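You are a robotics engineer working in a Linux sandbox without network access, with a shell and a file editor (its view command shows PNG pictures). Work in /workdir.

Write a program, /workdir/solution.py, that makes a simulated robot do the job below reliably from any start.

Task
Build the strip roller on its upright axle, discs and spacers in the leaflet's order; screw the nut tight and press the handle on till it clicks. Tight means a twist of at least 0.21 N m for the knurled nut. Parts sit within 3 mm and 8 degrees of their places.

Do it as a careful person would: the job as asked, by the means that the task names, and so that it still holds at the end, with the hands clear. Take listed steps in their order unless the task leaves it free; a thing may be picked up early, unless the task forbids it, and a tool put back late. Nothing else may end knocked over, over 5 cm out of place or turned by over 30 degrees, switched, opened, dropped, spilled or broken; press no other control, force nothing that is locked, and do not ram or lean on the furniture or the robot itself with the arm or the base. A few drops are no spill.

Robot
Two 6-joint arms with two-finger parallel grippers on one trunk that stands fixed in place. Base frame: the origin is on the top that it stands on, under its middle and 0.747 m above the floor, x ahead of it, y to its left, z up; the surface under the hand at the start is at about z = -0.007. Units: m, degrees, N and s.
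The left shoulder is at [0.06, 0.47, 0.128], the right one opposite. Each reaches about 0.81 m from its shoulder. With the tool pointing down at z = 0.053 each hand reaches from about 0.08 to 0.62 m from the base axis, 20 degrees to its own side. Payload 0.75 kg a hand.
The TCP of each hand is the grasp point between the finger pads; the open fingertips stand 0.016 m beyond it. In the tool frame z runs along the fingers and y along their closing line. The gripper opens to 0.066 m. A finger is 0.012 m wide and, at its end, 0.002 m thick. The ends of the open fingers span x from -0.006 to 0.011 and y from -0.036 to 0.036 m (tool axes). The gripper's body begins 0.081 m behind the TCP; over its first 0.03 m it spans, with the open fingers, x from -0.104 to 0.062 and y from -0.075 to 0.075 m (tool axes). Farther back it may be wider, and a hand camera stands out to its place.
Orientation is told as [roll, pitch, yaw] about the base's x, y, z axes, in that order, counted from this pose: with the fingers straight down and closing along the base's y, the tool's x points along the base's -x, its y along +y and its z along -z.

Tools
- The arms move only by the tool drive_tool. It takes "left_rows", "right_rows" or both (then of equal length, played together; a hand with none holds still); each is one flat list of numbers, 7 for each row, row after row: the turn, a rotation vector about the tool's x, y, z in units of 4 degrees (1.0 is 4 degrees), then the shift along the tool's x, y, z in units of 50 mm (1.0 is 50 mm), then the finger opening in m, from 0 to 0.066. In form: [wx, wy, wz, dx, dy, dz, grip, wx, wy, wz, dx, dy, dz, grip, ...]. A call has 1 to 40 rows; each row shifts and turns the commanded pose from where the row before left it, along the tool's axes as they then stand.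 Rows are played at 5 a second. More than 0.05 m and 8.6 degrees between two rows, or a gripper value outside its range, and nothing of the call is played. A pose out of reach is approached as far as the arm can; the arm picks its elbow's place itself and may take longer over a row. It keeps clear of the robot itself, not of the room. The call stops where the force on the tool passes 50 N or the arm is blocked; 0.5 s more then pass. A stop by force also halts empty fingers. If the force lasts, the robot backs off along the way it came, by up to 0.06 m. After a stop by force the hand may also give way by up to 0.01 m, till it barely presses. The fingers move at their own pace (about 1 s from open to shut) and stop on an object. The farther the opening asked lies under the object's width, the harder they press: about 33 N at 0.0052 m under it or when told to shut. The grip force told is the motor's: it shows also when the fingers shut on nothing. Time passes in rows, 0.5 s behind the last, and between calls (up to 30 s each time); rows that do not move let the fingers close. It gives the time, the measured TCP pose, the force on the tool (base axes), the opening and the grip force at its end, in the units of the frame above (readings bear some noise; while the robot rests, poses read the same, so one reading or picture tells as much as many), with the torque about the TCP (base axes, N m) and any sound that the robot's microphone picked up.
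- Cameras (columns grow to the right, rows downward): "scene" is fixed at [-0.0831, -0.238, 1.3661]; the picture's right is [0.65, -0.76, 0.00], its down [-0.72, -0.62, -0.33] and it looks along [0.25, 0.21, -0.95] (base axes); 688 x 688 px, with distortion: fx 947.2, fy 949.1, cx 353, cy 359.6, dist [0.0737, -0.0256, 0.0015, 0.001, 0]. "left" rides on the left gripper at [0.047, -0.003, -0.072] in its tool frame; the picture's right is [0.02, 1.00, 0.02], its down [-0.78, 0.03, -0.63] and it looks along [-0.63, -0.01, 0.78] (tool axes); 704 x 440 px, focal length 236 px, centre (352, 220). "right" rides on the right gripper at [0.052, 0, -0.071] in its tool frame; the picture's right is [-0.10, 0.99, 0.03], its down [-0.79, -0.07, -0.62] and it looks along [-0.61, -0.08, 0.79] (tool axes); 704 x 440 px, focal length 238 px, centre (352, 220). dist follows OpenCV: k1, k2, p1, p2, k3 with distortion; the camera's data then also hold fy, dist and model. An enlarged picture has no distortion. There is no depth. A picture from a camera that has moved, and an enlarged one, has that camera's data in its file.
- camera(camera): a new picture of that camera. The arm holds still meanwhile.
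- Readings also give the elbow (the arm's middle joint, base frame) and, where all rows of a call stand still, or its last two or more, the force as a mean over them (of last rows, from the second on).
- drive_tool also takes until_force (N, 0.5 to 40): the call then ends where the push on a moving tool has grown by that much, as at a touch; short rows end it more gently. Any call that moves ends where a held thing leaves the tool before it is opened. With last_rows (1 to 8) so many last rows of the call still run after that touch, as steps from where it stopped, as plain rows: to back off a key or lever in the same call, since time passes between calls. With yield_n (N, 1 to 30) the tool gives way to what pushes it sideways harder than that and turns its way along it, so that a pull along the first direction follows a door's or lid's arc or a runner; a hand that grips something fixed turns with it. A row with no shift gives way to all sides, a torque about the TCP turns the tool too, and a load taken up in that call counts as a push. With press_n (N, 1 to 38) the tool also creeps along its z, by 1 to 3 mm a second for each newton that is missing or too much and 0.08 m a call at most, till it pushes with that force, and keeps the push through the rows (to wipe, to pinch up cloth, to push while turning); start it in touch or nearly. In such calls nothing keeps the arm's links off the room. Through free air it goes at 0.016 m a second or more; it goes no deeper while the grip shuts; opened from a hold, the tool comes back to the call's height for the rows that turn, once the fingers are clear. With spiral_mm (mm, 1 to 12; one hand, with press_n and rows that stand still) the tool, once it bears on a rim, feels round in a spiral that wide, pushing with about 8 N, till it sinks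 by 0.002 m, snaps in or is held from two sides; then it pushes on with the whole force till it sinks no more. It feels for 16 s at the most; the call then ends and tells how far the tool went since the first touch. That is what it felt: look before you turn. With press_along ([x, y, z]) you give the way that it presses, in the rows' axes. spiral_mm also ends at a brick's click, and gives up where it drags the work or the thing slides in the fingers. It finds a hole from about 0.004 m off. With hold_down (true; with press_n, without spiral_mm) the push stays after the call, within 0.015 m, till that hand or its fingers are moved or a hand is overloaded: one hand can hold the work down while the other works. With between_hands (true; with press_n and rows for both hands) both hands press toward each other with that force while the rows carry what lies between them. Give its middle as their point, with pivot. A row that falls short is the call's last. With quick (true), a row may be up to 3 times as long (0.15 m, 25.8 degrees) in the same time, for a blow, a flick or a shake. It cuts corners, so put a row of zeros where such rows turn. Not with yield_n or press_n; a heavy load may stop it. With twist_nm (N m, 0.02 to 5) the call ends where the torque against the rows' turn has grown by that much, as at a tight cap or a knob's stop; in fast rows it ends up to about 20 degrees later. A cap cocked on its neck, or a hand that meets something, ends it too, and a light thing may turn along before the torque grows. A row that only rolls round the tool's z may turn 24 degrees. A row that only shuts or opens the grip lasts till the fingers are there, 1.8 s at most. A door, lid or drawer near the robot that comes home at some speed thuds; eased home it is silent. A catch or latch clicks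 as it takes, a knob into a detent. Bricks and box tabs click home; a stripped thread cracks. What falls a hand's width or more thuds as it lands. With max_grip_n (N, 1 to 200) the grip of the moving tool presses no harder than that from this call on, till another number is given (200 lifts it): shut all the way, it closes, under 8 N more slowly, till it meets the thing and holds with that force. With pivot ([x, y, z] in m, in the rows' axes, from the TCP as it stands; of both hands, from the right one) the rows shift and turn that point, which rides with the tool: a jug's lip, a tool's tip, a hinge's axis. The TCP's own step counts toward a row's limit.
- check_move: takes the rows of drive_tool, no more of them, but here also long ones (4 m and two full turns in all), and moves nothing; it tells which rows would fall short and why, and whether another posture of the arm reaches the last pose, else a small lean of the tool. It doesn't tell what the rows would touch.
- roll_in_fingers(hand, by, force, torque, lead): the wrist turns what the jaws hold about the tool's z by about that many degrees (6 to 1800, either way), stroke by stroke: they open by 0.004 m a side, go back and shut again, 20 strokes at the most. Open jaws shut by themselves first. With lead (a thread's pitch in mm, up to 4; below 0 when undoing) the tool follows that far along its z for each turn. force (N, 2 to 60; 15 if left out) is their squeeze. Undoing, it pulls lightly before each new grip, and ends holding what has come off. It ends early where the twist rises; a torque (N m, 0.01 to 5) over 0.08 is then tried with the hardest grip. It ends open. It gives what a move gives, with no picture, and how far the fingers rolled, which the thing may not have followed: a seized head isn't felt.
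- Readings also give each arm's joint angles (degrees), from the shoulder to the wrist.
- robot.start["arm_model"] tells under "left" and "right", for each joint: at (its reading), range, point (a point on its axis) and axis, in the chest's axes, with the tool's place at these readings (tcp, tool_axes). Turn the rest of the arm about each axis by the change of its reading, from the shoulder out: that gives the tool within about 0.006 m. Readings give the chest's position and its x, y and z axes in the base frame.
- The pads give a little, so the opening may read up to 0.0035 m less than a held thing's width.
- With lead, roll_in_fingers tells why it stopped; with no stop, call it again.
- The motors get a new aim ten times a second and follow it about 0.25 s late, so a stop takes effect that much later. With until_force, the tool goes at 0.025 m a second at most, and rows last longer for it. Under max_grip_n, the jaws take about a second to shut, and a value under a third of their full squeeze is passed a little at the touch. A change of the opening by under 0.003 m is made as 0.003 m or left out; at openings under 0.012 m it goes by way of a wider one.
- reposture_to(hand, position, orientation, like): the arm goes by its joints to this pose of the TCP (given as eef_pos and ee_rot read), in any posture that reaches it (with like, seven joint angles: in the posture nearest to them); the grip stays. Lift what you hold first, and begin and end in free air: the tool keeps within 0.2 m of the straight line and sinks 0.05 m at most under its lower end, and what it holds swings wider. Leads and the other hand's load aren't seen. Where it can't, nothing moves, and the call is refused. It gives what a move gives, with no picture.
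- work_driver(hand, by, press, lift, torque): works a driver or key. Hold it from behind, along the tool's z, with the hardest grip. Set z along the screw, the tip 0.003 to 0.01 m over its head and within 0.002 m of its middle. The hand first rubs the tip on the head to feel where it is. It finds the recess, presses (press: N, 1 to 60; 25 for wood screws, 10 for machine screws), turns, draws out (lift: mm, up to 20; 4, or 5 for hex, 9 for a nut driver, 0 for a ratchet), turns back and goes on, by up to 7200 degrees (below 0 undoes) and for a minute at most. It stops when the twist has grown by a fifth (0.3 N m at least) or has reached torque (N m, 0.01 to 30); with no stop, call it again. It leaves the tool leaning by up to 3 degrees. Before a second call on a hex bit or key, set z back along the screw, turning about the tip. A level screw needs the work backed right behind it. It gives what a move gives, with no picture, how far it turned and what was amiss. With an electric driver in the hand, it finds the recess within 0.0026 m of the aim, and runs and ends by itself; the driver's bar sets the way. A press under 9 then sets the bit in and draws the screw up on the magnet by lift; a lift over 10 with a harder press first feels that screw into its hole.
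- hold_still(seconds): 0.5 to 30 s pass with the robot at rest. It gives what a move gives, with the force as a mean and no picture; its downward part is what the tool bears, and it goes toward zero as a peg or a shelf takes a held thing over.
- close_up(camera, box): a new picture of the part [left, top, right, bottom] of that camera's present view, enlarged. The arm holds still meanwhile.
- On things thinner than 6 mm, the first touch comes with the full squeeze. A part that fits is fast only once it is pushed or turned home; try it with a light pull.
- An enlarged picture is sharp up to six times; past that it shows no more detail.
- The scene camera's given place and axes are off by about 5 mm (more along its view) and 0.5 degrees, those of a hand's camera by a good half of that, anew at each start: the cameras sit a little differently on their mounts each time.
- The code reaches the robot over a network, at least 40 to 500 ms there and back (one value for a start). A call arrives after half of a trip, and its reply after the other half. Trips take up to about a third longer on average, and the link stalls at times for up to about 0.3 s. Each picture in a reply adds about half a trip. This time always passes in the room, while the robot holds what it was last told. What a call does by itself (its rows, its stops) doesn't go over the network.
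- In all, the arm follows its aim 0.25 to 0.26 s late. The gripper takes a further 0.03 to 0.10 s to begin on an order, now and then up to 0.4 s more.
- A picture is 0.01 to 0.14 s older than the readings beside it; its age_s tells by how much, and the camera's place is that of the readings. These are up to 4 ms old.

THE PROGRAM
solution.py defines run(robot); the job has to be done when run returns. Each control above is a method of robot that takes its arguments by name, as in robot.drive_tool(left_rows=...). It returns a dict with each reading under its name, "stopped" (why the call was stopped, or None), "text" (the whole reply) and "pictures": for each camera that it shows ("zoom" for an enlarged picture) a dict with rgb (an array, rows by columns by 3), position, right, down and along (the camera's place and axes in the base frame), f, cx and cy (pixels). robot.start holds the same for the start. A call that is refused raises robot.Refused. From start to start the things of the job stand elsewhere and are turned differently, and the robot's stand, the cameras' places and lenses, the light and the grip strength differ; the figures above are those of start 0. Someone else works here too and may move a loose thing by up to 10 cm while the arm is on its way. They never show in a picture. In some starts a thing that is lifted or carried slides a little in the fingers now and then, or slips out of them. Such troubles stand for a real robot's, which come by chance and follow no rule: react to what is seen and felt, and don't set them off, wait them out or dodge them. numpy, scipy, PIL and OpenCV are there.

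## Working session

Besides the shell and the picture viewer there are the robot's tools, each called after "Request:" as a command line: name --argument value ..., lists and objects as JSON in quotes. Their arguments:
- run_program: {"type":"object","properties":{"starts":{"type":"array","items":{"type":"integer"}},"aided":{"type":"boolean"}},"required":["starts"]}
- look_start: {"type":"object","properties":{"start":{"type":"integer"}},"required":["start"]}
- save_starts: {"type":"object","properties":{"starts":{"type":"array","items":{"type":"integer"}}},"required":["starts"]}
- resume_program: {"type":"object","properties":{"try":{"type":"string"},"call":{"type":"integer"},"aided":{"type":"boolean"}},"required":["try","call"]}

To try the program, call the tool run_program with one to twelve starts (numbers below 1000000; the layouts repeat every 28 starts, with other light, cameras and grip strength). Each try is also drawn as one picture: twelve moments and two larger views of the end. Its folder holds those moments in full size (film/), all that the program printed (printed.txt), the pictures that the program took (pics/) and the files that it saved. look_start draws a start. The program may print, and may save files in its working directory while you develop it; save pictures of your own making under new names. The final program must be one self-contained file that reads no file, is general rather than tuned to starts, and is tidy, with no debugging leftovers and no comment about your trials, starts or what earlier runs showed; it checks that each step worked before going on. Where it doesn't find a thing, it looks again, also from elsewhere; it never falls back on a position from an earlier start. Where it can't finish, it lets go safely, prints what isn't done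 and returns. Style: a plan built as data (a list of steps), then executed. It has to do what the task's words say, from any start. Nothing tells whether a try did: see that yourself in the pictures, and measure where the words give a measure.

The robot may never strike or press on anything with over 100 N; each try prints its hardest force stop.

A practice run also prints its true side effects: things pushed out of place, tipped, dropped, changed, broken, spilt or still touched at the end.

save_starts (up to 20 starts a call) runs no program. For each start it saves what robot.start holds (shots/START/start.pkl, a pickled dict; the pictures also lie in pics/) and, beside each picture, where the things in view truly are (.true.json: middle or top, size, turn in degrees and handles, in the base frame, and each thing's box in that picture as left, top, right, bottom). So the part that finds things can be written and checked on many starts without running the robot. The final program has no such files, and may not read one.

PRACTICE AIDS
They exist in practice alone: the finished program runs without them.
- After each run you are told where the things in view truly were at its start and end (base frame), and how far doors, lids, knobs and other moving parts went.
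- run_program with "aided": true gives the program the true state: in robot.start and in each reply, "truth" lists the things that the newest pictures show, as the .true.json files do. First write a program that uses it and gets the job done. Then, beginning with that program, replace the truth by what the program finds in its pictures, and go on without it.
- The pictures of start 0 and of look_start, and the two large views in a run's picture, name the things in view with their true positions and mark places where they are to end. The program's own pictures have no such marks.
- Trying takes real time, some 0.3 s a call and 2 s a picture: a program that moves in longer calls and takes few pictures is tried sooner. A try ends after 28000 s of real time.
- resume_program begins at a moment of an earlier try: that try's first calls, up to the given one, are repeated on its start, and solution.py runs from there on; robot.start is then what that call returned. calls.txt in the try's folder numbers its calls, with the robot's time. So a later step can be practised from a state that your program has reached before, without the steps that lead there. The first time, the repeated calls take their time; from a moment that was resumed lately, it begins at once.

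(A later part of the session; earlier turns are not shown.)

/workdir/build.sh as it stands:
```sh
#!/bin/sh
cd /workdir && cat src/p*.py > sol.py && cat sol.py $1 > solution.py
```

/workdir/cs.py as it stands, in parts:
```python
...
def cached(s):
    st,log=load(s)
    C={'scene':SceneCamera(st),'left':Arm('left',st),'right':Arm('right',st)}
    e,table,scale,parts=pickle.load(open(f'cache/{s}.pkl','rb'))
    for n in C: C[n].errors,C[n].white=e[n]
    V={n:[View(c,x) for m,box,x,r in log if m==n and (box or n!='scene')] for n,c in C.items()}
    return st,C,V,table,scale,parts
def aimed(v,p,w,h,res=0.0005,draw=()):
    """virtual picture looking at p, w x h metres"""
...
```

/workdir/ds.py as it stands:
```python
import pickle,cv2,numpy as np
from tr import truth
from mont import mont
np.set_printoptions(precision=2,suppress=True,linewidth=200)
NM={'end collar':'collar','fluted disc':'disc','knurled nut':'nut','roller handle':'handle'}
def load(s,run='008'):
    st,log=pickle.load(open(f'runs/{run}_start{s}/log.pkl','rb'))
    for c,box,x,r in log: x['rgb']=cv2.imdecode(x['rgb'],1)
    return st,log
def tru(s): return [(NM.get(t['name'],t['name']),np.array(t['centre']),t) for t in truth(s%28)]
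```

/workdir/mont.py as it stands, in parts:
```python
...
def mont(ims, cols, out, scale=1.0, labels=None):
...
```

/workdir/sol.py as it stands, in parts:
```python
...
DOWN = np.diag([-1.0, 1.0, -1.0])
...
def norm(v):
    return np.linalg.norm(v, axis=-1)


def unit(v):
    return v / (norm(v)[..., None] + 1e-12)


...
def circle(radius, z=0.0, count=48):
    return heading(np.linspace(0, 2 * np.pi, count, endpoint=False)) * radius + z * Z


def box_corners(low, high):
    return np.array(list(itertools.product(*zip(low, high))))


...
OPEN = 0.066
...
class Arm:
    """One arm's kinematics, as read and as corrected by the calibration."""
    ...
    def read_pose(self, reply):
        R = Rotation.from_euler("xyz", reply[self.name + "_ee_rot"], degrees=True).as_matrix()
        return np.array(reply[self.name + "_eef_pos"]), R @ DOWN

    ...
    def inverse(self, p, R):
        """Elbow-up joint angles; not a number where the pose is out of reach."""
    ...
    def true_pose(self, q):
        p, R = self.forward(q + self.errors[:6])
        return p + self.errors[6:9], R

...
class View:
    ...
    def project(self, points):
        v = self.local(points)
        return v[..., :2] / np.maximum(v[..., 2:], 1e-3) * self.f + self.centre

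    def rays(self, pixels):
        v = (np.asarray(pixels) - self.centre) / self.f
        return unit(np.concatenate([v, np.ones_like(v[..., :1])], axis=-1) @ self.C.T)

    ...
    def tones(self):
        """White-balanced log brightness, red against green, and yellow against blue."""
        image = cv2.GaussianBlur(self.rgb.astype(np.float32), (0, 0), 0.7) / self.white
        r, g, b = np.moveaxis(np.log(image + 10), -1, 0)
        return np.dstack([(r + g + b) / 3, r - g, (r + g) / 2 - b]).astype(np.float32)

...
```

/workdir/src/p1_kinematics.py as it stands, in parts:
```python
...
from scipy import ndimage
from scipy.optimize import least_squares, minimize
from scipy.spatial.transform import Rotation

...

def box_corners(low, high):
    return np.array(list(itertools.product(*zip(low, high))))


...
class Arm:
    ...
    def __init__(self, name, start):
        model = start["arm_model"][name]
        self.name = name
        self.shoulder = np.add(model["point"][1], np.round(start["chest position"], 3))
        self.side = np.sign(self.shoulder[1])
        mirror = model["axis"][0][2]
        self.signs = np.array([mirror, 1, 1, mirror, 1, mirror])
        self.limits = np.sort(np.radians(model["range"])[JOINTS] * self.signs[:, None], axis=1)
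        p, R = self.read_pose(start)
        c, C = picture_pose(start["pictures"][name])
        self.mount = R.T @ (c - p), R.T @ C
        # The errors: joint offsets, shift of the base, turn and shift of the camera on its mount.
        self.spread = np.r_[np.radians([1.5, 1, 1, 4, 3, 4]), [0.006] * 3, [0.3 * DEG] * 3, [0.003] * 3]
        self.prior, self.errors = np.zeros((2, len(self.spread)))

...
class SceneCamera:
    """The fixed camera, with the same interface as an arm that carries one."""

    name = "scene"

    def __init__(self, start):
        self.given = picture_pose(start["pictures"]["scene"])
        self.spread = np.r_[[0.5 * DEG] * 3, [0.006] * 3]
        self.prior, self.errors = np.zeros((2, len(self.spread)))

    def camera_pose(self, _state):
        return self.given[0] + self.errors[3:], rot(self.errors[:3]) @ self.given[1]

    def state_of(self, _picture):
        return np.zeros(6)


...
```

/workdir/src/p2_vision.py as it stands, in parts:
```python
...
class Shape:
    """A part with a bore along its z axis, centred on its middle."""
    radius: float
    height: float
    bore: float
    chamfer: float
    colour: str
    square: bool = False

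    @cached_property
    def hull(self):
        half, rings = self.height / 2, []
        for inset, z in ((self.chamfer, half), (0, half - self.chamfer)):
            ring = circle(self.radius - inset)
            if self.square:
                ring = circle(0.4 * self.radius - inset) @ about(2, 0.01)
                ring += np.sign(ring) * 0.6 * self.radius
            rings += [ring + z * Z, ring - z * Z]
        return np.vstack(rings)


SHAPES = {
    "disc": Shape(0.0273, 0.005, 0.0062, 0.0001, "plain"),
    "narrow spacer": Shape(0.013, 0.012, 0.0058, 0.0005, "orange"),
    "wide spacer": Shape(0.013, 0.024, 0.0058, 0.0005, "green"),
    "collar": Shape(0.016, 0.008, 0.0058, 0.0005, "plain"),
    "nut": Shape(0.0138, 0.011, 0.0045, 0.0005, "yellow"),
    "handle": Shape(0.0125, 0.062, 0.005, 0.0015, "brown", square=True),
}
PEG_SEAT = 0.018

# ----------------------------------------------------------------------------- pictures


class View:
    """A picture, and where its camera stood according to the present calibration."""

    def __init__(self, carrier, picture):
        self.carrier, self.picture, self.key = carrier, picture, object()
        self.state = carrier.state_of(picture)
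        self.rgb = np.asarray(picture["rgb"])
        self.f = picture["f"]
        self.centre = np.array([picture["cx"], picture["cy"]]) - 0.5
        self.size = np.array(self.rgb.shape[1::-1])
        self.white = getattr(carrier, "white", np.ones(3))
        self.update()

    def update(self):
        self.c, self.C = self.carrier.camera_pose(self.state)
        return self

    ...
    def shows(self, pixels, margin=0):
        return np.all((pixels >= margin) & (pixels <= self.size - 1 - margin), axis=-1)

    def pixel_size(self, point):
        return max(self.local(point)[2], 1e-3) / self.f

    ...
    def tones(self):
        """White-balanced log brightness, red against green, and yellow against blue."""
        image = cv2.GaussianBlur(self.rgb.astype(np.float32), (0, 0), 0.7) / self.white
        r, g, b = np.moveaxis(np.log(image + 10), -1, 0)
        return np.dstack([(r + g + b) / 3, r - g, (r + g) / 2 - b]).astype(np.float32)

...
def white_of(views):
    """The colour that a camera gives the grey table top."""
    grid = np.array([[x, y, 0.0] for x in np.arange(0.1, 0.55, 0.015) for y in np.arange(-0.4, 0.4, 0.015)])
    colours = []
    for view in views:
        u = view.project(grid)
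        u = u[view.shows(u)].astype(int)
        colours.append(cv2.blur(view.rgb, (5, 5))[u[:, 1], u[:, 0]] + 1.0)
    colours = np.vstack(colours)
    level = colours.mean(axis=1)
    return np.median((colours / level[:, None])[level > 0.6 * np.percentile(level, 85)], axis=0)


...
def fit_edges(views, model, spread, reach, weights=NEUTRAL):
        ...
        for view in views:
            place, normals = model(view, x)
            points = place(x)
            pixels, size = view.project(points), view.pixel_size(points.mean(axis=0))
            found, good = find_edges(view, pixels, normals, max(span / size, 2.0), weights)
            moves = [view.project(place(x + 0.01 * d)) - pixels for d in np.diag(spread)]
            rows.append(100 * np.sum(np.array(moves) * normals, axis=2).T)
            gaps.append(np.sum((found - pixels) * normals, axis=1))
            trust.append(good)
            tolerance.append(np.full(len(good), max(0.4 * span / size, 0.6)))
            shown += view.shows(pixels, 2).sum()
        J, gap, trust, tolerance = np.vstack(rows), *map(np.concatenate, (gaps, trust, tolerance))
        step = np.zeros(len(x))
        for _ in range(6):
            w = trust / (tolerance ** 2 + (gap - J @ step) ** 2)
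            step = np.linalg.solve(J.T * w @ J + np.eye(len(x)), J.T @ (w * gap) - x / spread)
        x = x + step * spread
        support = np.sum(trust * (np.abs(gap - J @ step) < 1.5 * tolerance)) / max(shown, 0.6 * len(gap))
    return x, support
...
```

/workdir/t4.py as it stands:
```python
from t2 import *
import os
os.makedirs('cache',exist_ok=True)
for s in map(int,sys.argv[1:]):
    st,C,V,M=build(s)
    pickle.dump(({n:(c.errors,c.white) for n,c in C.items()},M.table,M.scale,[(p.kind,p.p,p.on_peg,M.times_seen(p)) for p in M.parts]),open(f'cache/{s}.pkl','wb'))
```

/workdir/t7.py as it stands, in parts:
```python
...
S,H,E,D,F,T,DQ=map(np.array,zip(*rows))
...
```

```bash
cd /workdir && sed -i '/^print(np.abs(E)/,$d' t7.py && cat >> t7.py <<'E'
G=F@[0,0,2.2]; G[:,1]=F[:,1]@[0,1.6,0]
R_=(E-G)
a=R_[(S==31)&H];b=R_[(S==34)&H];d=D[(S==31)&H];dq=DQ[(S==31)&H]; t=T[(S==31)&H]
for k in range(0,46): print(k,d[k].round(1),a[k],b[k])
E
python3 t7.py | tr -s ' '
```

```text
0 [60.2 -7.6 -0.9 0. 16.5 50.2] [-0.39 0.6 0.04 0.2 -0.1 -0.09] [-0.17 0.19 0.01 -0.05 -0.38 -0.29]
1 [0. 0. 0. 0. 0. 0.] [-0.39 0.6 0.04 0.2 -0.1 -0.09] [-0.17 0.19 0.01 -0.05 -0.38 -0.29]
2 [-15. 0. 0. -0. 0. -0.] [ 0.39 0.46 0.12 -0.14 0.16 -0.18] [ 0.59 0.2 0.01 -0.12 -0.18 -0.07]
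3 [-15. 0. 0. 0. 0. 0.] [ 0.2 0.33 0. -0.14 0. -0.17] [ 0.31 0.18 0.08 -0.1 -0.02 0.06]
4 [-15. 0. 0. 0. 0. 0.] [ 0.49 0.36 -0.1 -0.12 -0.02 -0.07] [0.27 0.07 0.14 0.01 0.12 0.08]
5 [-15. 0. 0. 0. 0. -0.] [ 0.59 0.47 -0.2 -0. 0.17 -0.01] [ 0.34 -0.07 0.25 0.01 -0.05 0.04]
6 [-15. 0. 0. -0. 0. -0.] [ 0.48 0.47 -0.38 -0.18 0.15 0.18] [ 0.56 -0.26 0.42 -0.07 -0.02 0.23]
7 [-15. -0. 0. 0. 0. -0.] [ 0.3 0.31 -0.17 -0.12 0.2 -0.06] [ 0. -0.37 0.14 0.08 0.27 -0.16]
8 [-15. 0. 0. 0. 0. -0.] [ 0.49 0.52 -0.51 -0.02 0.33 -0.11] [ 0.52 -0.09 0.09 -0.13 0.24 -0.15]
9 [ 9. -6.7 5.7 -0. -37. -0. ] [-0.57 0.6 -0.58 0.24 0.22 -0.09] [-0.31 0.74 -1.1 0.1 0.61 -0.19]
10 [12. 0. -0. -0. 0. 0.] [-0.59 0.36 -0.33 0.15 -0.09 -0.1 ] [-0.75 0.34 -0.37 0.27 -0.03 -0.34]
11 [12. 0. 0. 0. 0. 0.] [-0.58 -0.09 0.1 0.24 0.13 -0.09] [-0.62 0.52 -0.38 0.26 -0.2 -0.31]
12 [12. 0. 0. 0. 0. -0.] [-0.66 0.02 -0.99 0.28 1.03 -0.16] [-0.47 0.39 -0.5 0.23 0.05 -0.26]
13 [12. 0. 0. -0. 0. 0.] [-0.44 -0.05 -0.82 0.12 0.42 -0.05] [-0.76 0.17 -0.54 0.38 0.42 -0.36]
14 [12. 0. 0. -0. 0. 0.] [-0.53 -0.12 -0.54 0.12 0. 0.13] [-0.64 -0.07 -0.02 0.37 -0.06 -0.34]
15 [12. 0. 0. 0. 0. -0.] [-0.26 -0.17 -0.42 0.18 0.64 0.02] [-0.36 -0.02 0. 0.23 -0.03 -0.25]
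16 [12. 0. 0. -0. -0. 0.] [ 0. -0.18 -0.22 -0.25 -0.05 0.29] [-0.15 0.01 -0.51 0.03 0.25 0.13]
17 [12. -0. 0. 0. 0. -0.] [-0.19 -0.18 -0.14 0.1 -0.14 0.35] [-0.08 -0.02 -0.54 -0.32 0.41 0.05]
18 [-25.2 11.4 -7.3 -26. 35.3 55.1] [ 0.34 -0.56 0.58 0.15 0.01 -0.3 ] [ 0.08 -0.4 0.27 0.03 0.16 -0.55]
19 [ -70.6 -3.2 3.5 52.5 -4.9 -131. ] [-0.31 0.5 -0.39 -0. 0.35 0.16] [-0.24 0.64 -0.57 -0.04 0.43 -0.14]
20 [ 16.2 -14. 24. -4.4 -61.2 117.2] [-0.55 0.41 -0.6 0.32 0.35 -0.91] [-0.81 0.41 -0.72 0.62 0.37 -0.73]
21 [ 1.3 0.9 -0.7 -1.3 -0.6 0. ] [-0.67 -0.37 0.05 0.37 0.44 -0.32] [-0.92 -0.26 0.02 0.78 0.51 -0.47]
22 [-2.3 -0.2 -1.2 -0.7 -0.5 -0.3] [-0.13 -0.12 0.1 0.42 0.5 -0.33] [-0.44 -0.03 0.28 0.92 0.33 -0.83]
23 [ 0.4 1. -0.1 1.4 -0.7 0.4] [-0.56 -0.37 0.03 0.04 0.27 -0.27] [-0.71 -0.22 0.1 0.22 0.43 -0.72]
24 [0. 0. 0. 0. 0. 0.] [-0.56 -0.37 0.01 0.04 0.29 -0.26] [-0.71 -0.22 0.1 0.22 0.43 -0.72]
25 [ 6.8 12.8 -26.3 -14.5 21.2 -89.9] [-0.9 -0.47 0.37 0.54 0.06 -0.15] [-0.54 -0.38 0.17 0.5 0.04 -0.04]
26 [-1. -0.2 -0.2 0.5 0.2 0.4] [-0.07 -0.26 0.06 0.24 0.04 -0.6 ] [-0.03 -0.22 0.42 0.16 -0.12 -0.61]
27 [-0.7 -0.1 0.8 1.5 -1.3 1.5] [-0.1 -0.12 -0.43 -0.02 -0.05 -0.49] [-0.08 -0.11 -0.41 0.17 0.02 -0.68]
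28 [ 1.3 0.8 0.3 -0.3 1.5 2. ] [-0.55 -0.65 -0.05 -0.04 -0.48 -0.33] [-0.91 -0.66 -0.19 0.41 -0.2 -0.69]
29 [0. 0. 0. 0. 0. 0.] [-0.55 -0.65 -0.05 -0.04 -0.48 -0.33] [-0.91 -0.66 -0.19 0.41 -0.2 -0.69]
30 [ 21.3 27.2 -29.4 -25. -10.8 67.4] [-0.64 -0.53 0.43 0.48 -0.31 -0.55] [-0.55 -0.92 1.13 0.49 -0.4 -0.59]
31 [-1.3 0.4 0.4 0.7 -1.2 -0.7] [ 0.13 -0.52 0.13 0.13 0.2 0.01] [ 0.03 -0.91 0.54 0.16 -0.17 0.14]
32 [-0.4 -1.2 1.7 -0.5 0.3 -0.3] [ 0.18 0.73 0.08 0.18 -0.3 0.15] [ 0.14 0.18 -0.15 0.53 -0.3 0.09]
33 [ 1.6 1.3 0.6 -2.2 0.1 0.7] [-0.51 -0.61 0.01 0.52 -0.3 -0.49] [-0.35 -0.86 0.14 0.36 -0.35 -0.23]
34 [0. 0. 0. 0. 0. 0.] [-0.51 -0.61 0.01 0.52 -0.3 -0.49] [-0.35 -0.86 0.14 0.36 -0.35 -0.23]
35 [-31.6 -16. 9.7 31. 24.7 -21.8] [ 0.11 0.43 0.11 -0.24 -0.42 0.28] [-0.07 0.55 0. 0.21 -0.15 -0.12]
36 [-0.4 -1.1 -1.3 0.6 0.6 1.3] [-0.01 0.61 0.61 -0.15 -0.05 -0.42] [ 0.03 0.99 0.02 0.13 0.09 -0.55]
37 [-0.8 1.7 -0.3 1.6 -0.4 -0.7] [ 0.06 -0.5 0.38 -0.18 0.01 0.05] [-0.13 -0.69 0.06 0.05 -0.11 -0.26]
38 [ 0.2 1. 0.2 -0.6 -1.3 -1.4] [-0.28 -0.27 -0. 0.43 0.41 0.14] [-0.6 -0.6 -0.16 0.38 0.03 -0.06]
39 [0. 0. 0. 0. 0. 0.] [-0.28 -0.27 -0. 0.43 0.41 0.14] [-0.6 -0.6 -0.16 0.38 0.03 -0.06]
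40 [ 35.4 11.6 -10.4 -33.6 -11.5 44.5] [-0.6 -1.07 1.36 0.52 -0.35 -0.5 ] [-0.61 -0.81 0.85 0.58 -0.43 -0.6 ]
41 [-0.1 0.2 0.7 -0.8 1.4 0.7] [-0.44 -1.03 0.91 0.06 -0.6 -0.24] [-0.49 -0.78 0.16 0.23 -0.39 -0.44]
42 [ 0.8 1.2 0.8 0.8 0.1 -1.4] [-0.45 -1.14 1.37 0.01 -0.79 0.27] [-0.46 -0.95 0.29 0.19 -0.57 0.23]
43 [-0.1 -0.8 -1.4 0.3 -0.6 -1. ] [-0.27 -0.27 1.29 -0. -0.45 0.47] [-0.26 0.25 0.64 -0.21 0.2 0.33]
44 [0. 0. 0. 0. 0. 0.] [-0.27 -0.27 1.29 -0. -0.45 0.47] [-0.26 0.25 0.64 -0.21 0.2 0.33]
45 [-30.1 -32. 39.9 40.8 -2.2 -78.5] [-0.12 0.65 -0.65 0.02 0.26 0.16] [ 0.02 0.53 -0.61 -0.18 0.1 0.36]
```

```bash
cd /workdir && cat > x2.py <<'E'

import pickle
def run(robot):
    st=robot.start; mv=[]; h='left'; a=Arm(h,st)
    for name,step,n,opt in [('.5x1',.5,1,{}),('.1x5',.1,5,{}),('2x1',2,1,{}),('.01',.01,1,{}),('2x1f',2,1,dict(until_force=30)),('.25x8',.25,8,{}),('6x1',6,1,{}),('1x6',1,6,{}),('1x6f',1,6,dict(until_force=30)),('2+still',2,-1,{}),('repost',2,0,{})]:
      for ax in (0,2):
        p=np.array([0.3,0.47,0.32])
        r=robot.reposture_to(hand=h,position=p.tolist(),orientation=[0,0,0],like=st[h+'_joint angles'])
        d=np.zeros(3); d[ax]=step/50*(-1 if ax==0 else 1)
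        for k in range(20):
            rows=[0,0,0,*d,OPEN]*abs(n)+[0,0,0,0,0,0,OPEN]*4*(n<0)
            p=p+DOWN@d*0.05*max(abs(n),1)
            r=robot.drive_tool(left_rows=[float(x) for x in rows],**opt) if n else robot.reposture_to(hand=h,position=p.tolist(),orientation=[0,0,0],like=r[h+'_joint angles'])
            mv.append((name,ax,p,r))
    pickle.dump(mv,open('mv.pkl','wb'))
E
./build.sh x2.py
```

```text
(no output)
```

Request:
run_program --starts '[34]' --aided true

```text
start 34: the program ran to its end; ended at 683 s after 462 calls; force stops 0; side effects: none; picture: runs/010_start34/film.png
truly, at the start (base frame, m): end collar middle [0.294, -0.223, 0.001], turned 50.0 degrees; fluted disc middle [0.229, 0.117, 0.018], turned 80.0 degrees; wide spacer middle [0.363, -0.269, 0.009], turned 146.0 degrees; fluted disc middle [0.23, 0.194, 0.018], turned -97.0 degrees; narrow spacer middle [0.318, -0.357, 0.003], turned 89.0 degrees; fluted disc middle [0.232, 0.272, 0.018], turned 90.0 degrees; narrow spacer middle [0.208, -0.257, 0.003], turned 31.0 degrees; fluted disc middle [0.309, 0.116, 0.018], turned -93.0 degrees; wide spacer middle [0.423, -0.054, 0.009], turned -176.0 degrees; fluted disc middle [0.313, 0.194, 0.018], turned -80.0 degrees; narrow spacer middle [0.338, -0.161, 0.003], turned -126.0 degrees; fluted disc middle [0.314, 0.27, 0.018], turned -94.0 degrees; narrow spacer middle [0.237, -0.005, 0.003], turned -122.0 degrees; fluted disc middle [0.391, 0.116, 0.018], turned -114.0 degrees; end collar middle [0.274, -0.097, 0.001], turned -159.0 degrees; knurled nut middle [0.139, 0.0, 0.002], turned -54.0 degrees
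truly, at the end (base frame, m): end collar middle [0.294, -0.223, 0.001], turned 50.0 degrees; fluted disc middle [0.229, 0.117, 0.018], turned 80.0 degrees; wide spacer middle [0.363, -0.269, 0.009], turned 146.0 degrees; fluted disc middle [0.23, 0.194, 0.018], turned -97.0 degrees; narrow spacer middle [0.318, -0.357, 0.003], turned 89.0 degrees; fluted disc middle [0.232, 0.272, 0.018], turned 90.0 degrees; narrow spacer middle [0.208, -0.257, 0.003], turned 31.0 degrees; fluted disc middle [0.309, 0.116, 0.018], turned -93.0 degrees; wide spacer middle [0.423, -0.054, 0.009], turned -176.0 degrees; fluted disc middle [0.313, 0.194, 0.018], turned -80.0 degrees; narrow spacer middle [0.338, -0.161, 0.003], turned -126.0 degrees; fluted disc middle [0.314, 0.27, 0.018], turned -94.0 degrees; narrow spacer middle [0.237, -0.005, 0.003], turned -122.0 degrees; fluted disc middle [0.391, 0.116, 0.018], turned -114.0 degrees; end collar middle [0.274, -0.097, 0.001], turned -159.0 degrees; knurled nut middle [0.139, 0.0, 0.002], turned -54.0 degrees
```

```bash
cd /workdir && cat > t8.py <<'E'
from cs import *
mv=pickle.load(open('runs/010_start34/mv.pkl','rb'))
np.set_printoptions(precision=1)
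for i in range(0,len(mv),20):
    m=mv[i:i+20]; e=np.array([np.r_[(r['left_eef_pos']-p)*1e3,r['left_ee_rot']] for n,ax,p,r in m]); ax=m[0][1]
    print(m[0][:2],'dt %.1f'%((m[-1][3]['clock']-m[0][3]['clock'])/19),'stepstd',np.diff(e[8:],axis=0).std(0).round(2).tolist(),e[:,ax])
E
python3 t8.py | tr -s ' '
```

```text
('.5x1', 0) dt 1.0 stepstd [0.6, 0.27, 0.32, 0.0, 0.08, 0.0] [ 2.2 1.5 1. 0.5 0. -0.4 -0.9 -1.4 -1.9 -2.1 -2.5 -1.9 -2.2 -2.7 -3.2 -2.5 -2.9 -2.2 -2.5 -1.2]
('.5x1', 2) dt 1.0 stepstd [0.33, 0.07, 0.43, 0.0, 0.05, 0.0] [-3.4 -3.9 -3.4 -3.6 -3.1 -2.6 -3. -3. -3.7 -3.4 -2.9 -3.3 -4. -4. -3.6 -3.5 -3.3 -2.8 -2.3 -2.9]
('.1x5', 0) dt 1.8 stepstd [0.36, 0.12, 0.43, 0.0, 0.08, 0.0] [-1.4 -1.1 -1.6 -1.2 -1.4 -1.9 -2.3 -0.4 -0.8 -1.1 -1.5 -0.8 -1.3 -1.2 -1.5 -1.2 -1. -1.3 -1.5 -1.2]
('.1x5', 2) dt 1.8 stepstd [0.33, 0.1, 0.33, 0.0, 0.09, 0.0] [-4.8 -4.2 -4.3 -3.8 -3.9 -3.8 -4.1 -3.9 -3.3 -3.8 -3.5 -3.6 -3.8 -3.3 -3.6 -4. -3.5 -3.8 -3.8 -3.8]
('2x1', 0) dt 1.0 stepstd [0.39, 0.21, 0.52, 0.0, 0.09, 0.0] [-1.7 -2.1 -1.9 -1.6 -2.2 -1.7 -1.6 -1.2 -1.1 -0.7 -1. -0.9 -1.1 -1.1 -1.6 -2.4 -2.3 -2.3 -1.7 -2.2]
('2x1', 2) dt 1.0 stepstd [0.43, 0.12, 0.85, 0.0, 0.05, 0.0] [-3.7 -2.9 -2.8 -3.6 -3.6 -2.9 -3.9 -3.4 -3. -4. -3.2 -4.1 -3. -4. -4. -3.2 -3.3 -2.1 -3.2 -3.1]
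('.01', 0) dt 1.0 stepstd [0.0, 0.0, 0.0, 0.0, 0.0, 0.0] [-1.2 -1.2 -1.2 -1.2 -1.3 -1.3 -1.3 -1.3 -1.3 -1.3 -1.3 -1.3 -1.3 -1.3 -1.4 -1.4 -1.4 -1.4 -1.4 -1.4]
('.01', 2) dt 1.0 stepstd [0.0, 0.0, 0.0, 0.0, 0.0, 0.0] [-5.1 -5.1 -5.1 -5.1 -5. -5. -5. -5. -5. -5. -5. -5. -5. -5. -4.9 -4.9 -4.9 -4.9 -4.9 -4.9]
('2x1f', 0) dt 1.0 stepstd [0.67, 0.13, 0.34, 0.0, 0.09, 0.0] [-1.3 -1.6 -2.3 -2.5 -2.4 -2.5 -2.5 -3.1 -2.3 -1.7 -1.5 -1.4 -1.5 -2.3 -1.7 -1.8 -3.1 -2.2 -2.4 -1.4]
('2x1f', 2) dt 1.0 stepstd [0.32, 0.12, 0.53, 0.0, 0.07, 0.0] [-3.7 -4. -2.9 -4.3 -4.1 -3.6 -3.6 -3.6 -3.3 -4.1 -4.1 -3.1 -3.7 -4.4 -4.5 -4.9 -4.2 -4.2 -4.4 -4.3]
('.25x8', 0) dt 2.4 stepstd [0.74, 0.19, 0.43, 0.0, 0.11, 0.0] [-2.1 -2.9 -3.2 -3.1 -3.8 -3.9 -5. -5.1 -5.1 -6.6 -5.5 -6.3 -7.4 -7.2 -7.6 -7.5 -9. -9.1 -9.5 -9.9]
('.25x8', 2) dt 2.4 stepstd [0.56, 0.25, 0.87, 0.0, 0.12, 0.0] [-3.3 -2.1 -1.6 -1.6 -1.1 -0.6 -0.7 -0.9 0.1 -0.6 0.5 1.9 1.5 2.1 1.7 2.1 3.7 2.9 4. 5.4]
('6x1', 0) dt 1.0 stepstd [0.65, 0.27, 0.5, 0.0, 0.07, 0.0] [-2. -1. -2. -1.3 -2.4 -1.5 -1.6 -1.6 -1.7 -1.7 -1.5 -0.4 -0.3 -1.3 -0.5 0.2 -0.2 -1.2 -1.5 -1.2]
('6x1', 2) dt 1.0 stepstd [0.4, 0.17, 0.86, 0.0, 0.09, 0.0] [-2.8 -3.4 -3.4 -4.3 -4.6 -4.7 -4.8 -4.7 -4.9 -5.1 -4.8 -3.7 -3. -3.3 -3.4 -2.1 -3.6 -4.5 -3.2 -2.7]
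('1x6', 0) dt 2.0 stepstd [0.56, 0.18, 0.73, 0.0, 0.1, 0.0] [-1.9 -2.6 -0.9 -2.4 -2.7 -1.9 -1.2 -1.5 -1.8 -1.9 -1.5 -1.5 -0.7 -1.4 -1.7 -0.6 -1.3 -1.2 -1.2 -1.8]
('1x6', 2) dt 2.0 stepstd [0.34, 0.17, 0.67, 0.0, 0.09, 0.03] [-3.5 -3.1 -3.6 -3.4 -3.3 -2.7 -3.5 -4. -4.4 -3.6 -4. -3.5 -3.1 -3.4 -3.4 -3.1 -2.3 -3.1 -1.4 -1.7]
('1x6f', 0) dt 2.0 stepstd [0.71, 0.21, 0.57, 0.0, 0.07, 0.0] [-2.5 -2.5 -1.2 -1.3 -1.5 -2.3 -2.7 -2.3 -1.9 -0.3 -0.6 -1.2 -1.2 -1.5 -1.5 -0.4 -1.2 -1. -1.7 -1.6]
('1x6f', 2) dt 2.0 stepstd [0.45, 0.24, 0.67, 0.0, 0.1, 0.03] [-3.3 -4.2 -4.1 -4.3 -3.5 -3.1 -2.9 -3.5 -2.9 -3.3 -2.7 -3.8 -2.7 -2.7 -2.8 -2.8 -1.9 -2.1 -3.2 -3.2]
('2+still', 0) dt 1.8 stepstd [0.67, 0.12, 0.37, 0.0, 0.09, 0.0] [-0.9 -0.8 -1.8 -2.3 -2.4 -2.2 -2.5 -2. -1.1 -2.6 -1.9 -2.2 -2.3 -1.7 -2.2 -2. -2. -2.8 -1.9 -2.3]
('2+still', 2) dt 1.8 stepstd [0.4, 0.16, 0.82, 0.0, 0.09, 0.0] [-3.6 -4.8 -4.5 -4.3 -3.8 -4.4 -2.9 -4.1 -3.7 -4.7 -4.7 -4.1 -3.5 -4.5 -4.4 -3.8 -4.8 -4.1 -5. -3.6]
('repost', 0) dt 1.0 stepstd [0.24, 0.17, 0.42, 0.0, 0.07, 0.0] [-1.4 -2.3 -1.6 -2.3 -1.7 -2.6 -1.7 -2.2 -2.1 -2.4 -2.3 -1.7 -2. -2. -1.9 -2. -2.1 -2. -2.2 -2.1]
('repost', 2) dt 1.0 stepstd [0.47, 0.14, 0.4, 0.0, 0.08, 0.0] [-3.9 -3.5 -3.4 -3.6 -3.4 -3.6 -3.4 -3.4 -3.5 -3.2 -3.4 -3.4 -3.2 -3.9 -3.8 -3.7 -3.7 -3.4 -3. -3.9]
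```

```bash
cd /workdir
sed -i "s/def load(s,run='008'):/def load(s):\n    import glob; run=sorted(glob.glob(f'runs\/*_start{s}\/log.pkl'))[-1][5:8]/" ds.py
export OMP_NUM_THREADS=1 OPENBLAS_NUM_THREADS=1
(python3 t4.py 31 34 35 > /tmp/a.txt &  python3 t4.py 37 52 53 > /tmp/b.txt; wait); cat /tmp/a.txt /tmp/b.txt | cut -c1-170
cat > t9.py <<'E'
from cs import *
def stereo_points(view, others):
    """Edge points of a picture, placed in depth by matching them in pictures taken beside it."""
    light=view.tones[...,0]
    dark=ndimage.binary_dilation(light<np.percentile(light,75)-1.0,iterations=4)
    dark[:int(view.project(view.carrier.true_pose(view.state)[0])[1])-45]=False
    slope=np.abs(np.gradient(light,axis=1))
    keep=(slope>0.02)&(slope>=cv2.dilate(slope,np.ones((3,5))))&~dark
    pixels=np.argwhere(keep)[:,::-1]
    patch=pixels[:,None]+np.mgrid[-3:4,-3:4:2].reshape(2,-1).T
    def shade(v,u):
        g=cv2.remap(np.ascontiguousarray(v.tones[...,0]),u.astype(np.float32),None,cv2.INTER_LINEAR)
        return g-0.8*g.mean(axis=1,keepdims=True)
    own=shade(view,patch); rays=view.rays(patch); depths=1/np.linspace(1/0.14,1/0.9,120)
    cost=np.array([np.max([norm(shade(o,o.project(view.c+d*rays))-own) for o in others],axis=0) for d in depths])/norm(own-own.mean(1,keepdims=True))
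    best=cost.argmin(0); rival=np.where(abs(np.arange(len(depths))[:,None]-best)>3,cost,9).min(0)
    good=(cost.min(0)<0.7)&(cost.min(0)<0.7*rival)
    return (view.c+depths[best,None]*view.rays(pixels))[good]
if __name__=='__main__':
  from scipy.spatial import cKDTree
  ims=[]
  for s in (31,34,35,37,52,53):
    st,C,V,table,scale,parts=cached(s); t0=time.time(); P=[]
    for h in('left','right'):
        R=[v for v in V[h] if v.f<300]
        for sw in (R[:8],R[8:17]):
            for a,b,c in zip(sw,sw[1:],sw[2:]): P.append(stereo_points(b,[a,c]))
    A=np.vstack(P); n=sum(cKDTree(p).query(A)[0]<0.008 for p in P); B=A[n>=2]
    print(s,len(A),len(B),time.time()-t0); np.save(f'cache/{s}.npy',B)
    im=np.zeros((450,700,3),np.uint8); cm=cv2.applyColorMap(np.arange(256,dtype=np.uint8)[None],cv2.COLORMAP_JET)[0]
    for p in B[B[:,2].argsort()]:
        if p[2]>-0.03: cv2.circle(im,(int(350-p[1]*500),int(400-p[0]*500)),1,cm[int(np.clip((p[2]+.02)*750,0,255))].tolist(),-1)
    ims.append(im)
  mont(ims,2,'v/a.png',1)
E
python3 t9.py
```

```text
31 [5, 44, 50, 199, 294, 303, 436] 27.3s scale 0.919 table -0.0014 0.052 -0.002 miss [ 0.54  1.37 16.12] [-1.   -0.27  0.85]
   matched 16 of 16 rms [0.35 0.75 0.17] size 0.9970 seen [16, 28, 25, 26, 18, 24, 30, 27, 26, 24, 19, 23, 30, 25, 22, 6] extra [('nut', [0.22, -0.2, 0.0], 20), ('collar'
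    [ 0.3  -0.33  0.58 -0.93  0.76 -2.02] [ 1.03 -1.05 -0.69] [ 0.01  0.09 -0.01] [1.02 1.66 4.45]
    [ 0.5  -0.51  0.73 -1.66  1.22 -2.42] [ 1.65  2.53 -0.82] [ 0.13  0.23 -0.01] [ 2.19  0.19 -0.57]
34 [8, 36, 39, 167, 273, 278, 349] 25.1s scale 1.013 table -0.0054 0.057 -0.003 miss [ 0.7   1.67 14.55] [-1.07 -0.12  0.65]
   matched 16 of 16 rms [0.29 0.49 0.16] size 1.0012 seen [21, 22, 23, 23, 12, 23, 15, 23, 20, 25, 14, 25, 22, 27, 15, 16] extra [('nut', [0.32, -0.36, 0.0], 7), ('collar
    [-0.18  0.03 -0.26 -0.44 -0.96  1.24] [-1.02 -3.78 -3.15] [ 0.04 -0.11  0.01] [-0.4   0.56  7.82]
    [ 1.34  0.89 -0.22 -4.53  0.46  3.23] [ 4.23 -3.29 -0.09] [0.18 0.17 0.02] [-5.45  1.23  2.18]
35 [11, 96, 108, 201, 278, 291, 414] 25.8s scale 0.922 table -0.0032 0.052 -0.006 miss [ 0.63  1.91 20.59] [-1.03 -0.34  0.77]
   matched 16 of 16 rms [0.28 0.47 0.22] size 1.0009 seen [22, 26, 27, 26, 20, 22, 28, 24, 26, 29, 24, 25, 24, 23, 24, 11] extra [('collar', [0.43, 0.0, 0.0], 2), ('disc'
    [ 0.17 -0.54 -0.05 -1.13 -1.18 -1.53] [-0.39 -0.92 -0.41] [-0.21 -0.01 -0.01] [-2.63  1.02  1.61]
    [-0.39  0.07 -0.26  0.54 -1.72  0.48] [-4.45 -2.78  1.92] [0.19 0.12 0.  ] [0.65 0.7  0.97]
37 [8, 91, 97, 215, 273, 291, 423] 26.8s scale 1.003 table -0.0036 0.057 -0.01 miss [ 0.61  2.45 13.28] [-0.83 -0.03  0.82]
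   matched 16 of 16 rms [0.51 0.73 0.13] size 0.9961 seen [20, 26, 18, 26, 16, 25, 14, 29, 25, 27, 23, 27, 25, 29, 17, 16] extra [('collar', [-0.02, -0.04, 0.0], 1), ('di
    [ 0.17 -0.11 -0.09 -0.19 -0.65  2.98] [ 1.56 -5.22  3.37] [0.17 0.14 0.02] [3.03 0.05 0.49]
    [ 0.82  0.14 -0.96 -2.52 -2.29  0.78] [-7.18 -0.46  0.99] [0.14 0.23 0.  ] [ 5.57 -0.29 -2.51]
52 [14, 97, 105, 193, 206, 212, 366] 27.3s scale 1.058 table -0.0064 0.058 -0.006 miss [ 0.72  2.52 21.94] [-1.47  0.08  0.95]
   matched 16 of 16 rms [0.59 0.59 0.26] size 1.0040 seen [22, 29, 15, 29, 5, 24, 6, 25, 17, 24, 13, 23, 14, 25, 26, 14] extra [('collar', [0.39, 0.01, -0.0], 1), ('colla
    [ 0.37 -0.09 -0.27 -0.52  2.35  1.84] [ 0.02  3.28 -0.39] [ 0.06 -0.    0.01] [ 2.43 -1.27 -2.8 ]
    [-0.53 -0.37  0.29  2.67  1.88  0.79] [ 3.43 -2.5   0.91] [0.03 0.07 0.  ] [-4.04  1.03  5.74]
53 [16, 147, 156, 225, 260, 270, 463] 29.5s scale 0.918 table -0.0083 0.052 -0.01 miss [0.72 4.19 9.64] [-1.1 -0.1  0.9]
   matched 16 of 16 rms [0.33 0.72 0.16] size 0.9966 seen [19, 29, 25, 28, 18, 25, 18, 31, 15, 29, 20, 23, 18, 24, 22, 23] extra [('collar', [0.41, 0.06, -0.0], 1), ('col
    [-0.98 -0.12  0.21  4.09 -1.23 -1.64] [-2.11 -0.25 -1.84] [-0.05  0.01 -0.01] [-0.83  2.71 -1.92]
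    [-0.83 -0.32  0.05  3.61 -1.53 -0.47] [-1.02  0.99  2.1 ] [ 0.22  0.18 -0.  ] [ 5.04 -1.72 -5.65]
31 14028 11761 10.562899589538574
34 12695 10303 10.307638168334961
35 12235 9880 10.890008449554443
37 13141 10436 10.037701845169067
52 9515 7326 8.302430152893066
53 12999 10423 11.0919508934021
```

View /workdir/v/a.png

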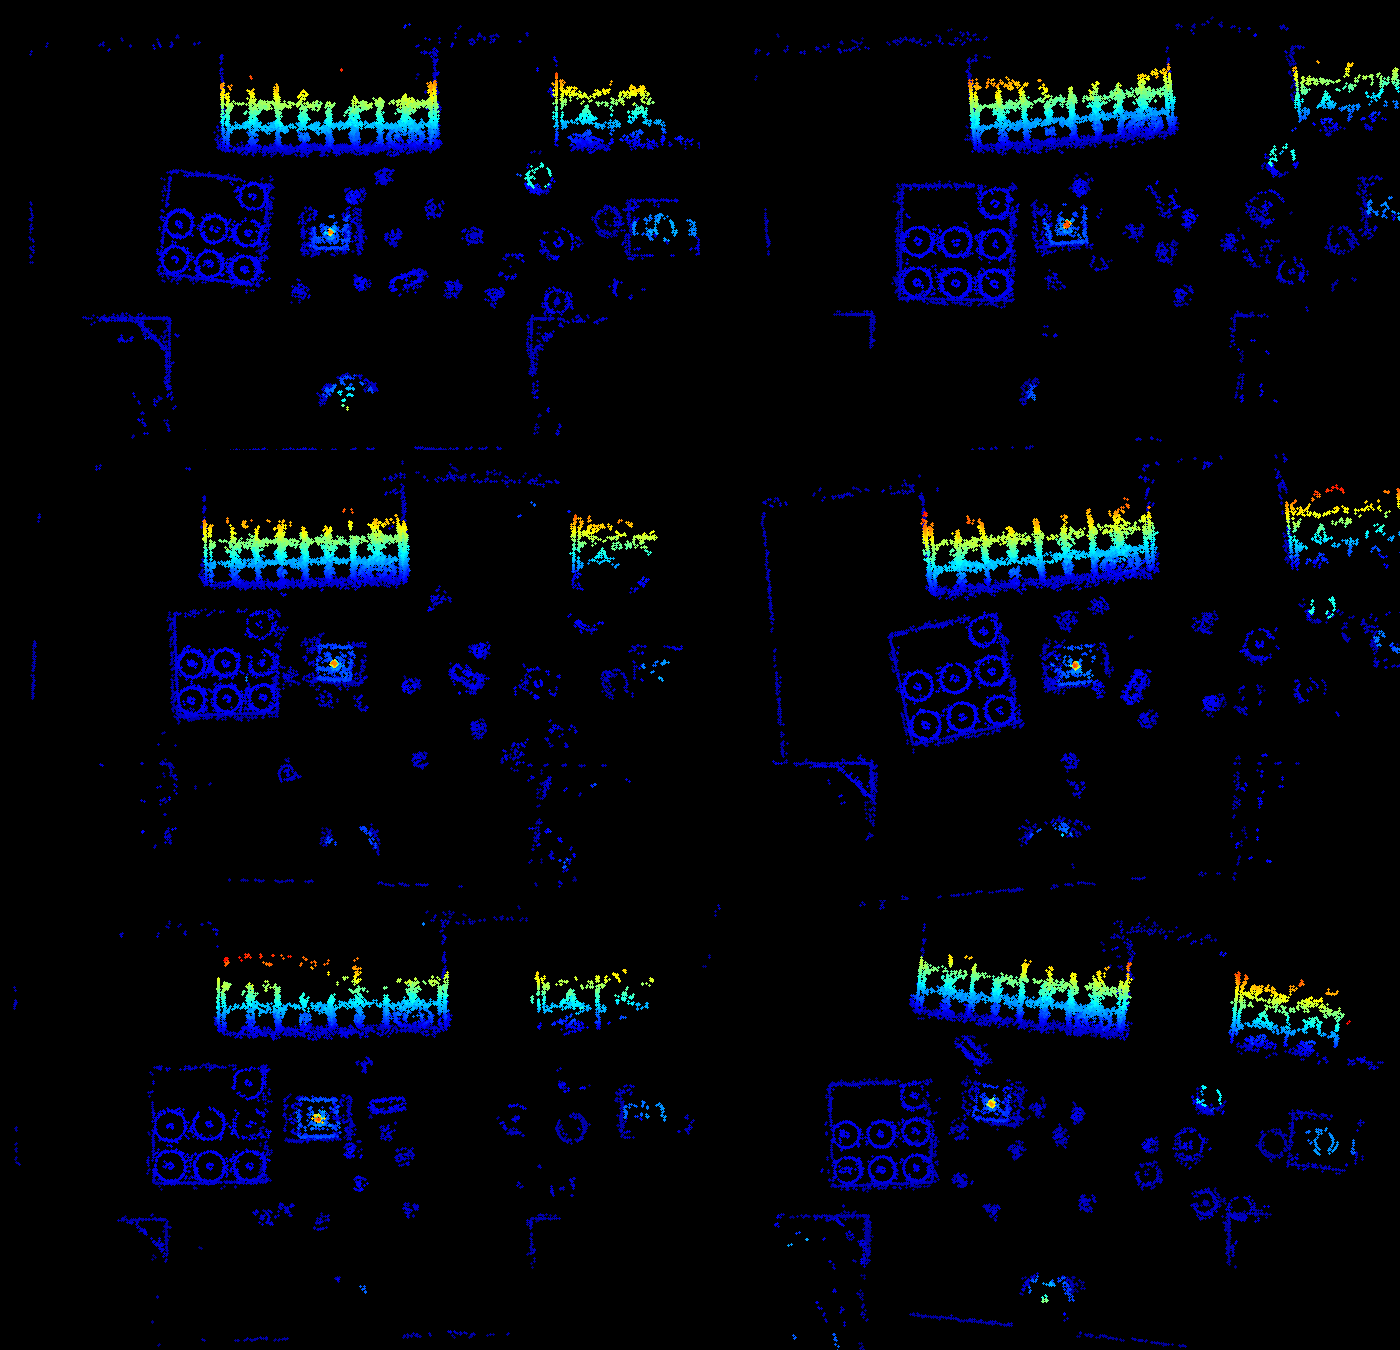

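```bash
cd /workdir
cat > t10.py <<'E'
from cs import *
ims=[];L=[]
for s in (31,34,35,37,52,53,29,30,33,36,40,41):
    st,C,V,table,scale,parts=cached(s); _,log=load(s); r=log[2][3]
    for h in('left','right'):
        a=C[h]; p,R=a.true_pose(a.inverse(*a.read_pose(r))); c=p-0.07*R[:,2]
        v=max(V['scene'],key=lambda v:-abs(v.project(c)-344).max())
        if abs(v.project(c)-344).max()<215:
            B=box_corners([-.104,-.075,-.111],[.062,.075,-.081]); P=np.vstack([np.linspace(b,d,14) for b in B for d in B if (b!=d).sum()==1]+[np.linspace([0,0,0],[0,0,-.2],5)])
            im=aimed(v,c,0.26,0.26,0.0007,[P@R.T+p]); ims.append((255*(im/255)**0.55).astype(np.uint8)); L.append(str((R.T@unit(v.c-c)).round(1)))
print(len(ims)); mont(ims[:8],4,'v/a.png',1,L)
E
python3 t10.py
```

```text
4
```

View /workdir/v/a.png

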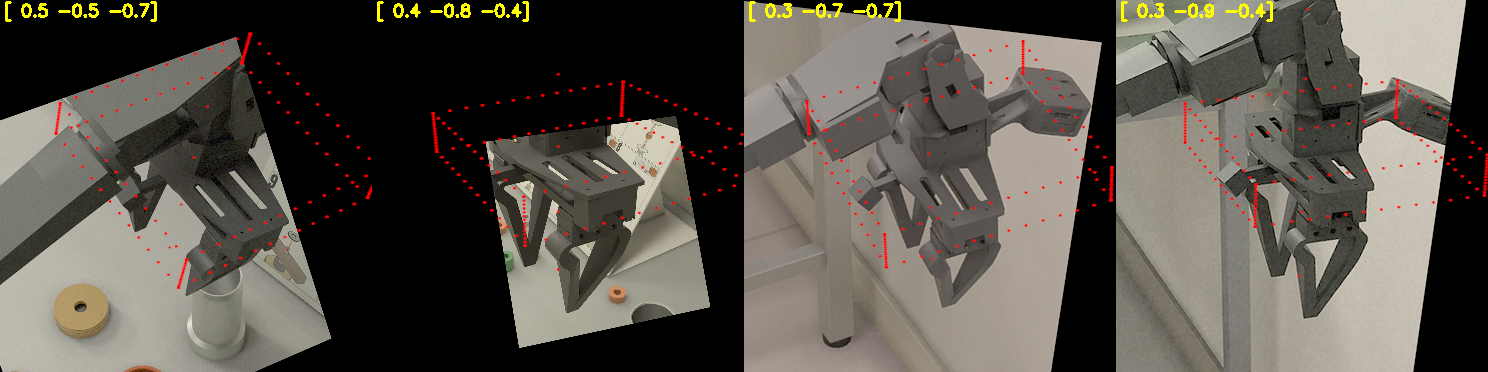

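```bash
cd /workdir && python3 - <<'E'
s=open('src/p1_kinematics.py').read()
s=s.replace("from scipy.optimize import least_squares, minimize\n","from scipy.sparse.csgraph import dijkstra\nfrom scipy.spatial import cKDTree\n")
s=s.replace('''def box_corners(low, high):
    return np.array(list(itertools.product(*zip(low, high))))
''','''def lattice(low, high, step):
    """Points that fill a box, at most step apart, as an array with one axis for each direction."""
    axes = [np.linspace(a, b, int(np.ceil((b - a) / step - 1e-6)) + 1) for a, b in zip(low, high)]
    return np.stack(np.meshgrid(*axes, indexing="ij"), axis=-1)


def apply(R, v):
    return (R @ np.asarray(v)[..., None])[..., 0]
''')
s=s.replace('''        self.name = name
        self.shoulder''','''        self.name, self.white, self.width = name, np.ones(3), OPEN
        self.shoulder''')
s=s.replace('''    name = "scene"

    def __init__(self, start):
''','''    def __init__(self, start):
        self.name, self.white, self.width = "scene", np.ones(3), None
''')
open('src/p1_kinematics.py','w').write(s)
s=open('src/p2_vision.py').read()
s=s.replace('''        self.white = getattr(carrier, "white", np.ones(3))
''','''        self.width = carrier.width
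''').replace("(0, 0), 0.7) / self.white","(0, 0), 0.7) / self.carrier.white")
s=s.replace('''    def pixel_size(self''','''    @cached_property
    def fingers(self):
        """The pixels that the hand's own fingers cover."""
        mask = np.zeros(self.rgb.shape[:2], np.uint8)
        for side in (-1, 1) if self.width is not None else ():
            p, R = self.carrier.true_pose(self.state)
            corners = (FINGER_WEDGE + self.width / 2 * Y) * [1, side, 1] @ R.T + p
            cv2.fillConvexPoly(mask, cv2.convexHull(self.update().project(corners).astype(np.int32)), 1)
        return mask > 0

    def sees(self, points):
        """Whether points lie in the picture and not behind a finger."""
        pixels = self.project(points)
        seen = self.shows(pixels, 2)
        if self.width is None:
            return seen
        p, R = self.carrier.true_pose(self.state)
        u = (pixels * seen[..., None]).astype(int)
        return seen & ~(self.fingers[u[..., 1], u[..., 0]] & (np.abs((points - p) @ R[:, 1]) > self.width / 2 + 0.004))

    def pixel_size(self''')
s=s.replace('''# ----------------------------------------------------------------------------- pictures

''','''# ----------------------------------------------------------------------------- pictures

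# A wedge that holds one finger, in tool axes, with y counted from the finger's inner face.
FINGER_WEDGE = np.array([[-0.003, -0.001, 0.017], [0.009, -0.001, 0.017], [-0.003, 0.004, 0.017],
                         [0.009, 0.004, 0.017], [-0.024, -0.002, -0.066], [0.032, -0.001, -0.066],
                         [-0.024, 0.04, -0.066], [0.024, 0.025, -0.05]])

''')
s=s.replace('''            trust.append(good)
''','''            seen = view.sees(points)
            trust.append(good * seen)
''').replace("shown += view.shows(pixels, 2).sum()","shown += seen.sum()")
s=s.replace('''    grid = np.array([[x, y, 0.0] for x in np.arange(0.1, 0.55, 0.015) for y in np.arange(-0.4, 0.4, 0.015)])
''','''    grid = lattice([0.1, -0.4, 0], [0.55, 0.4, 0], 0.015).reshape(-1, 3)
''').replace('''        u = view.project(grid)
        u = u[view.shows(u)].astype(int)
''','''        u = view.project(grid[view.sees(grid)]).astype(int)
''')
open('src/p2_vision.py','w').write(s)
E
./build.sh; cat > t10.py <<'E'
from cs import *
ims=[]
for s in (31,34,35):
    st,C,V,table,scale,parts=cached(s)
    for h in('left','right'):
        v=V[h][4 if s==35 else 3]; im=v.rgb[:,:,::-1].copy(); im[v.fingers^ndimage.binary_erosion(v.fingers)]=(0,0,255); ims.append(im)
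mont(ims,3,'v/a.png',0.7)
E
python3 t10.py
```

```text
(no output)
```

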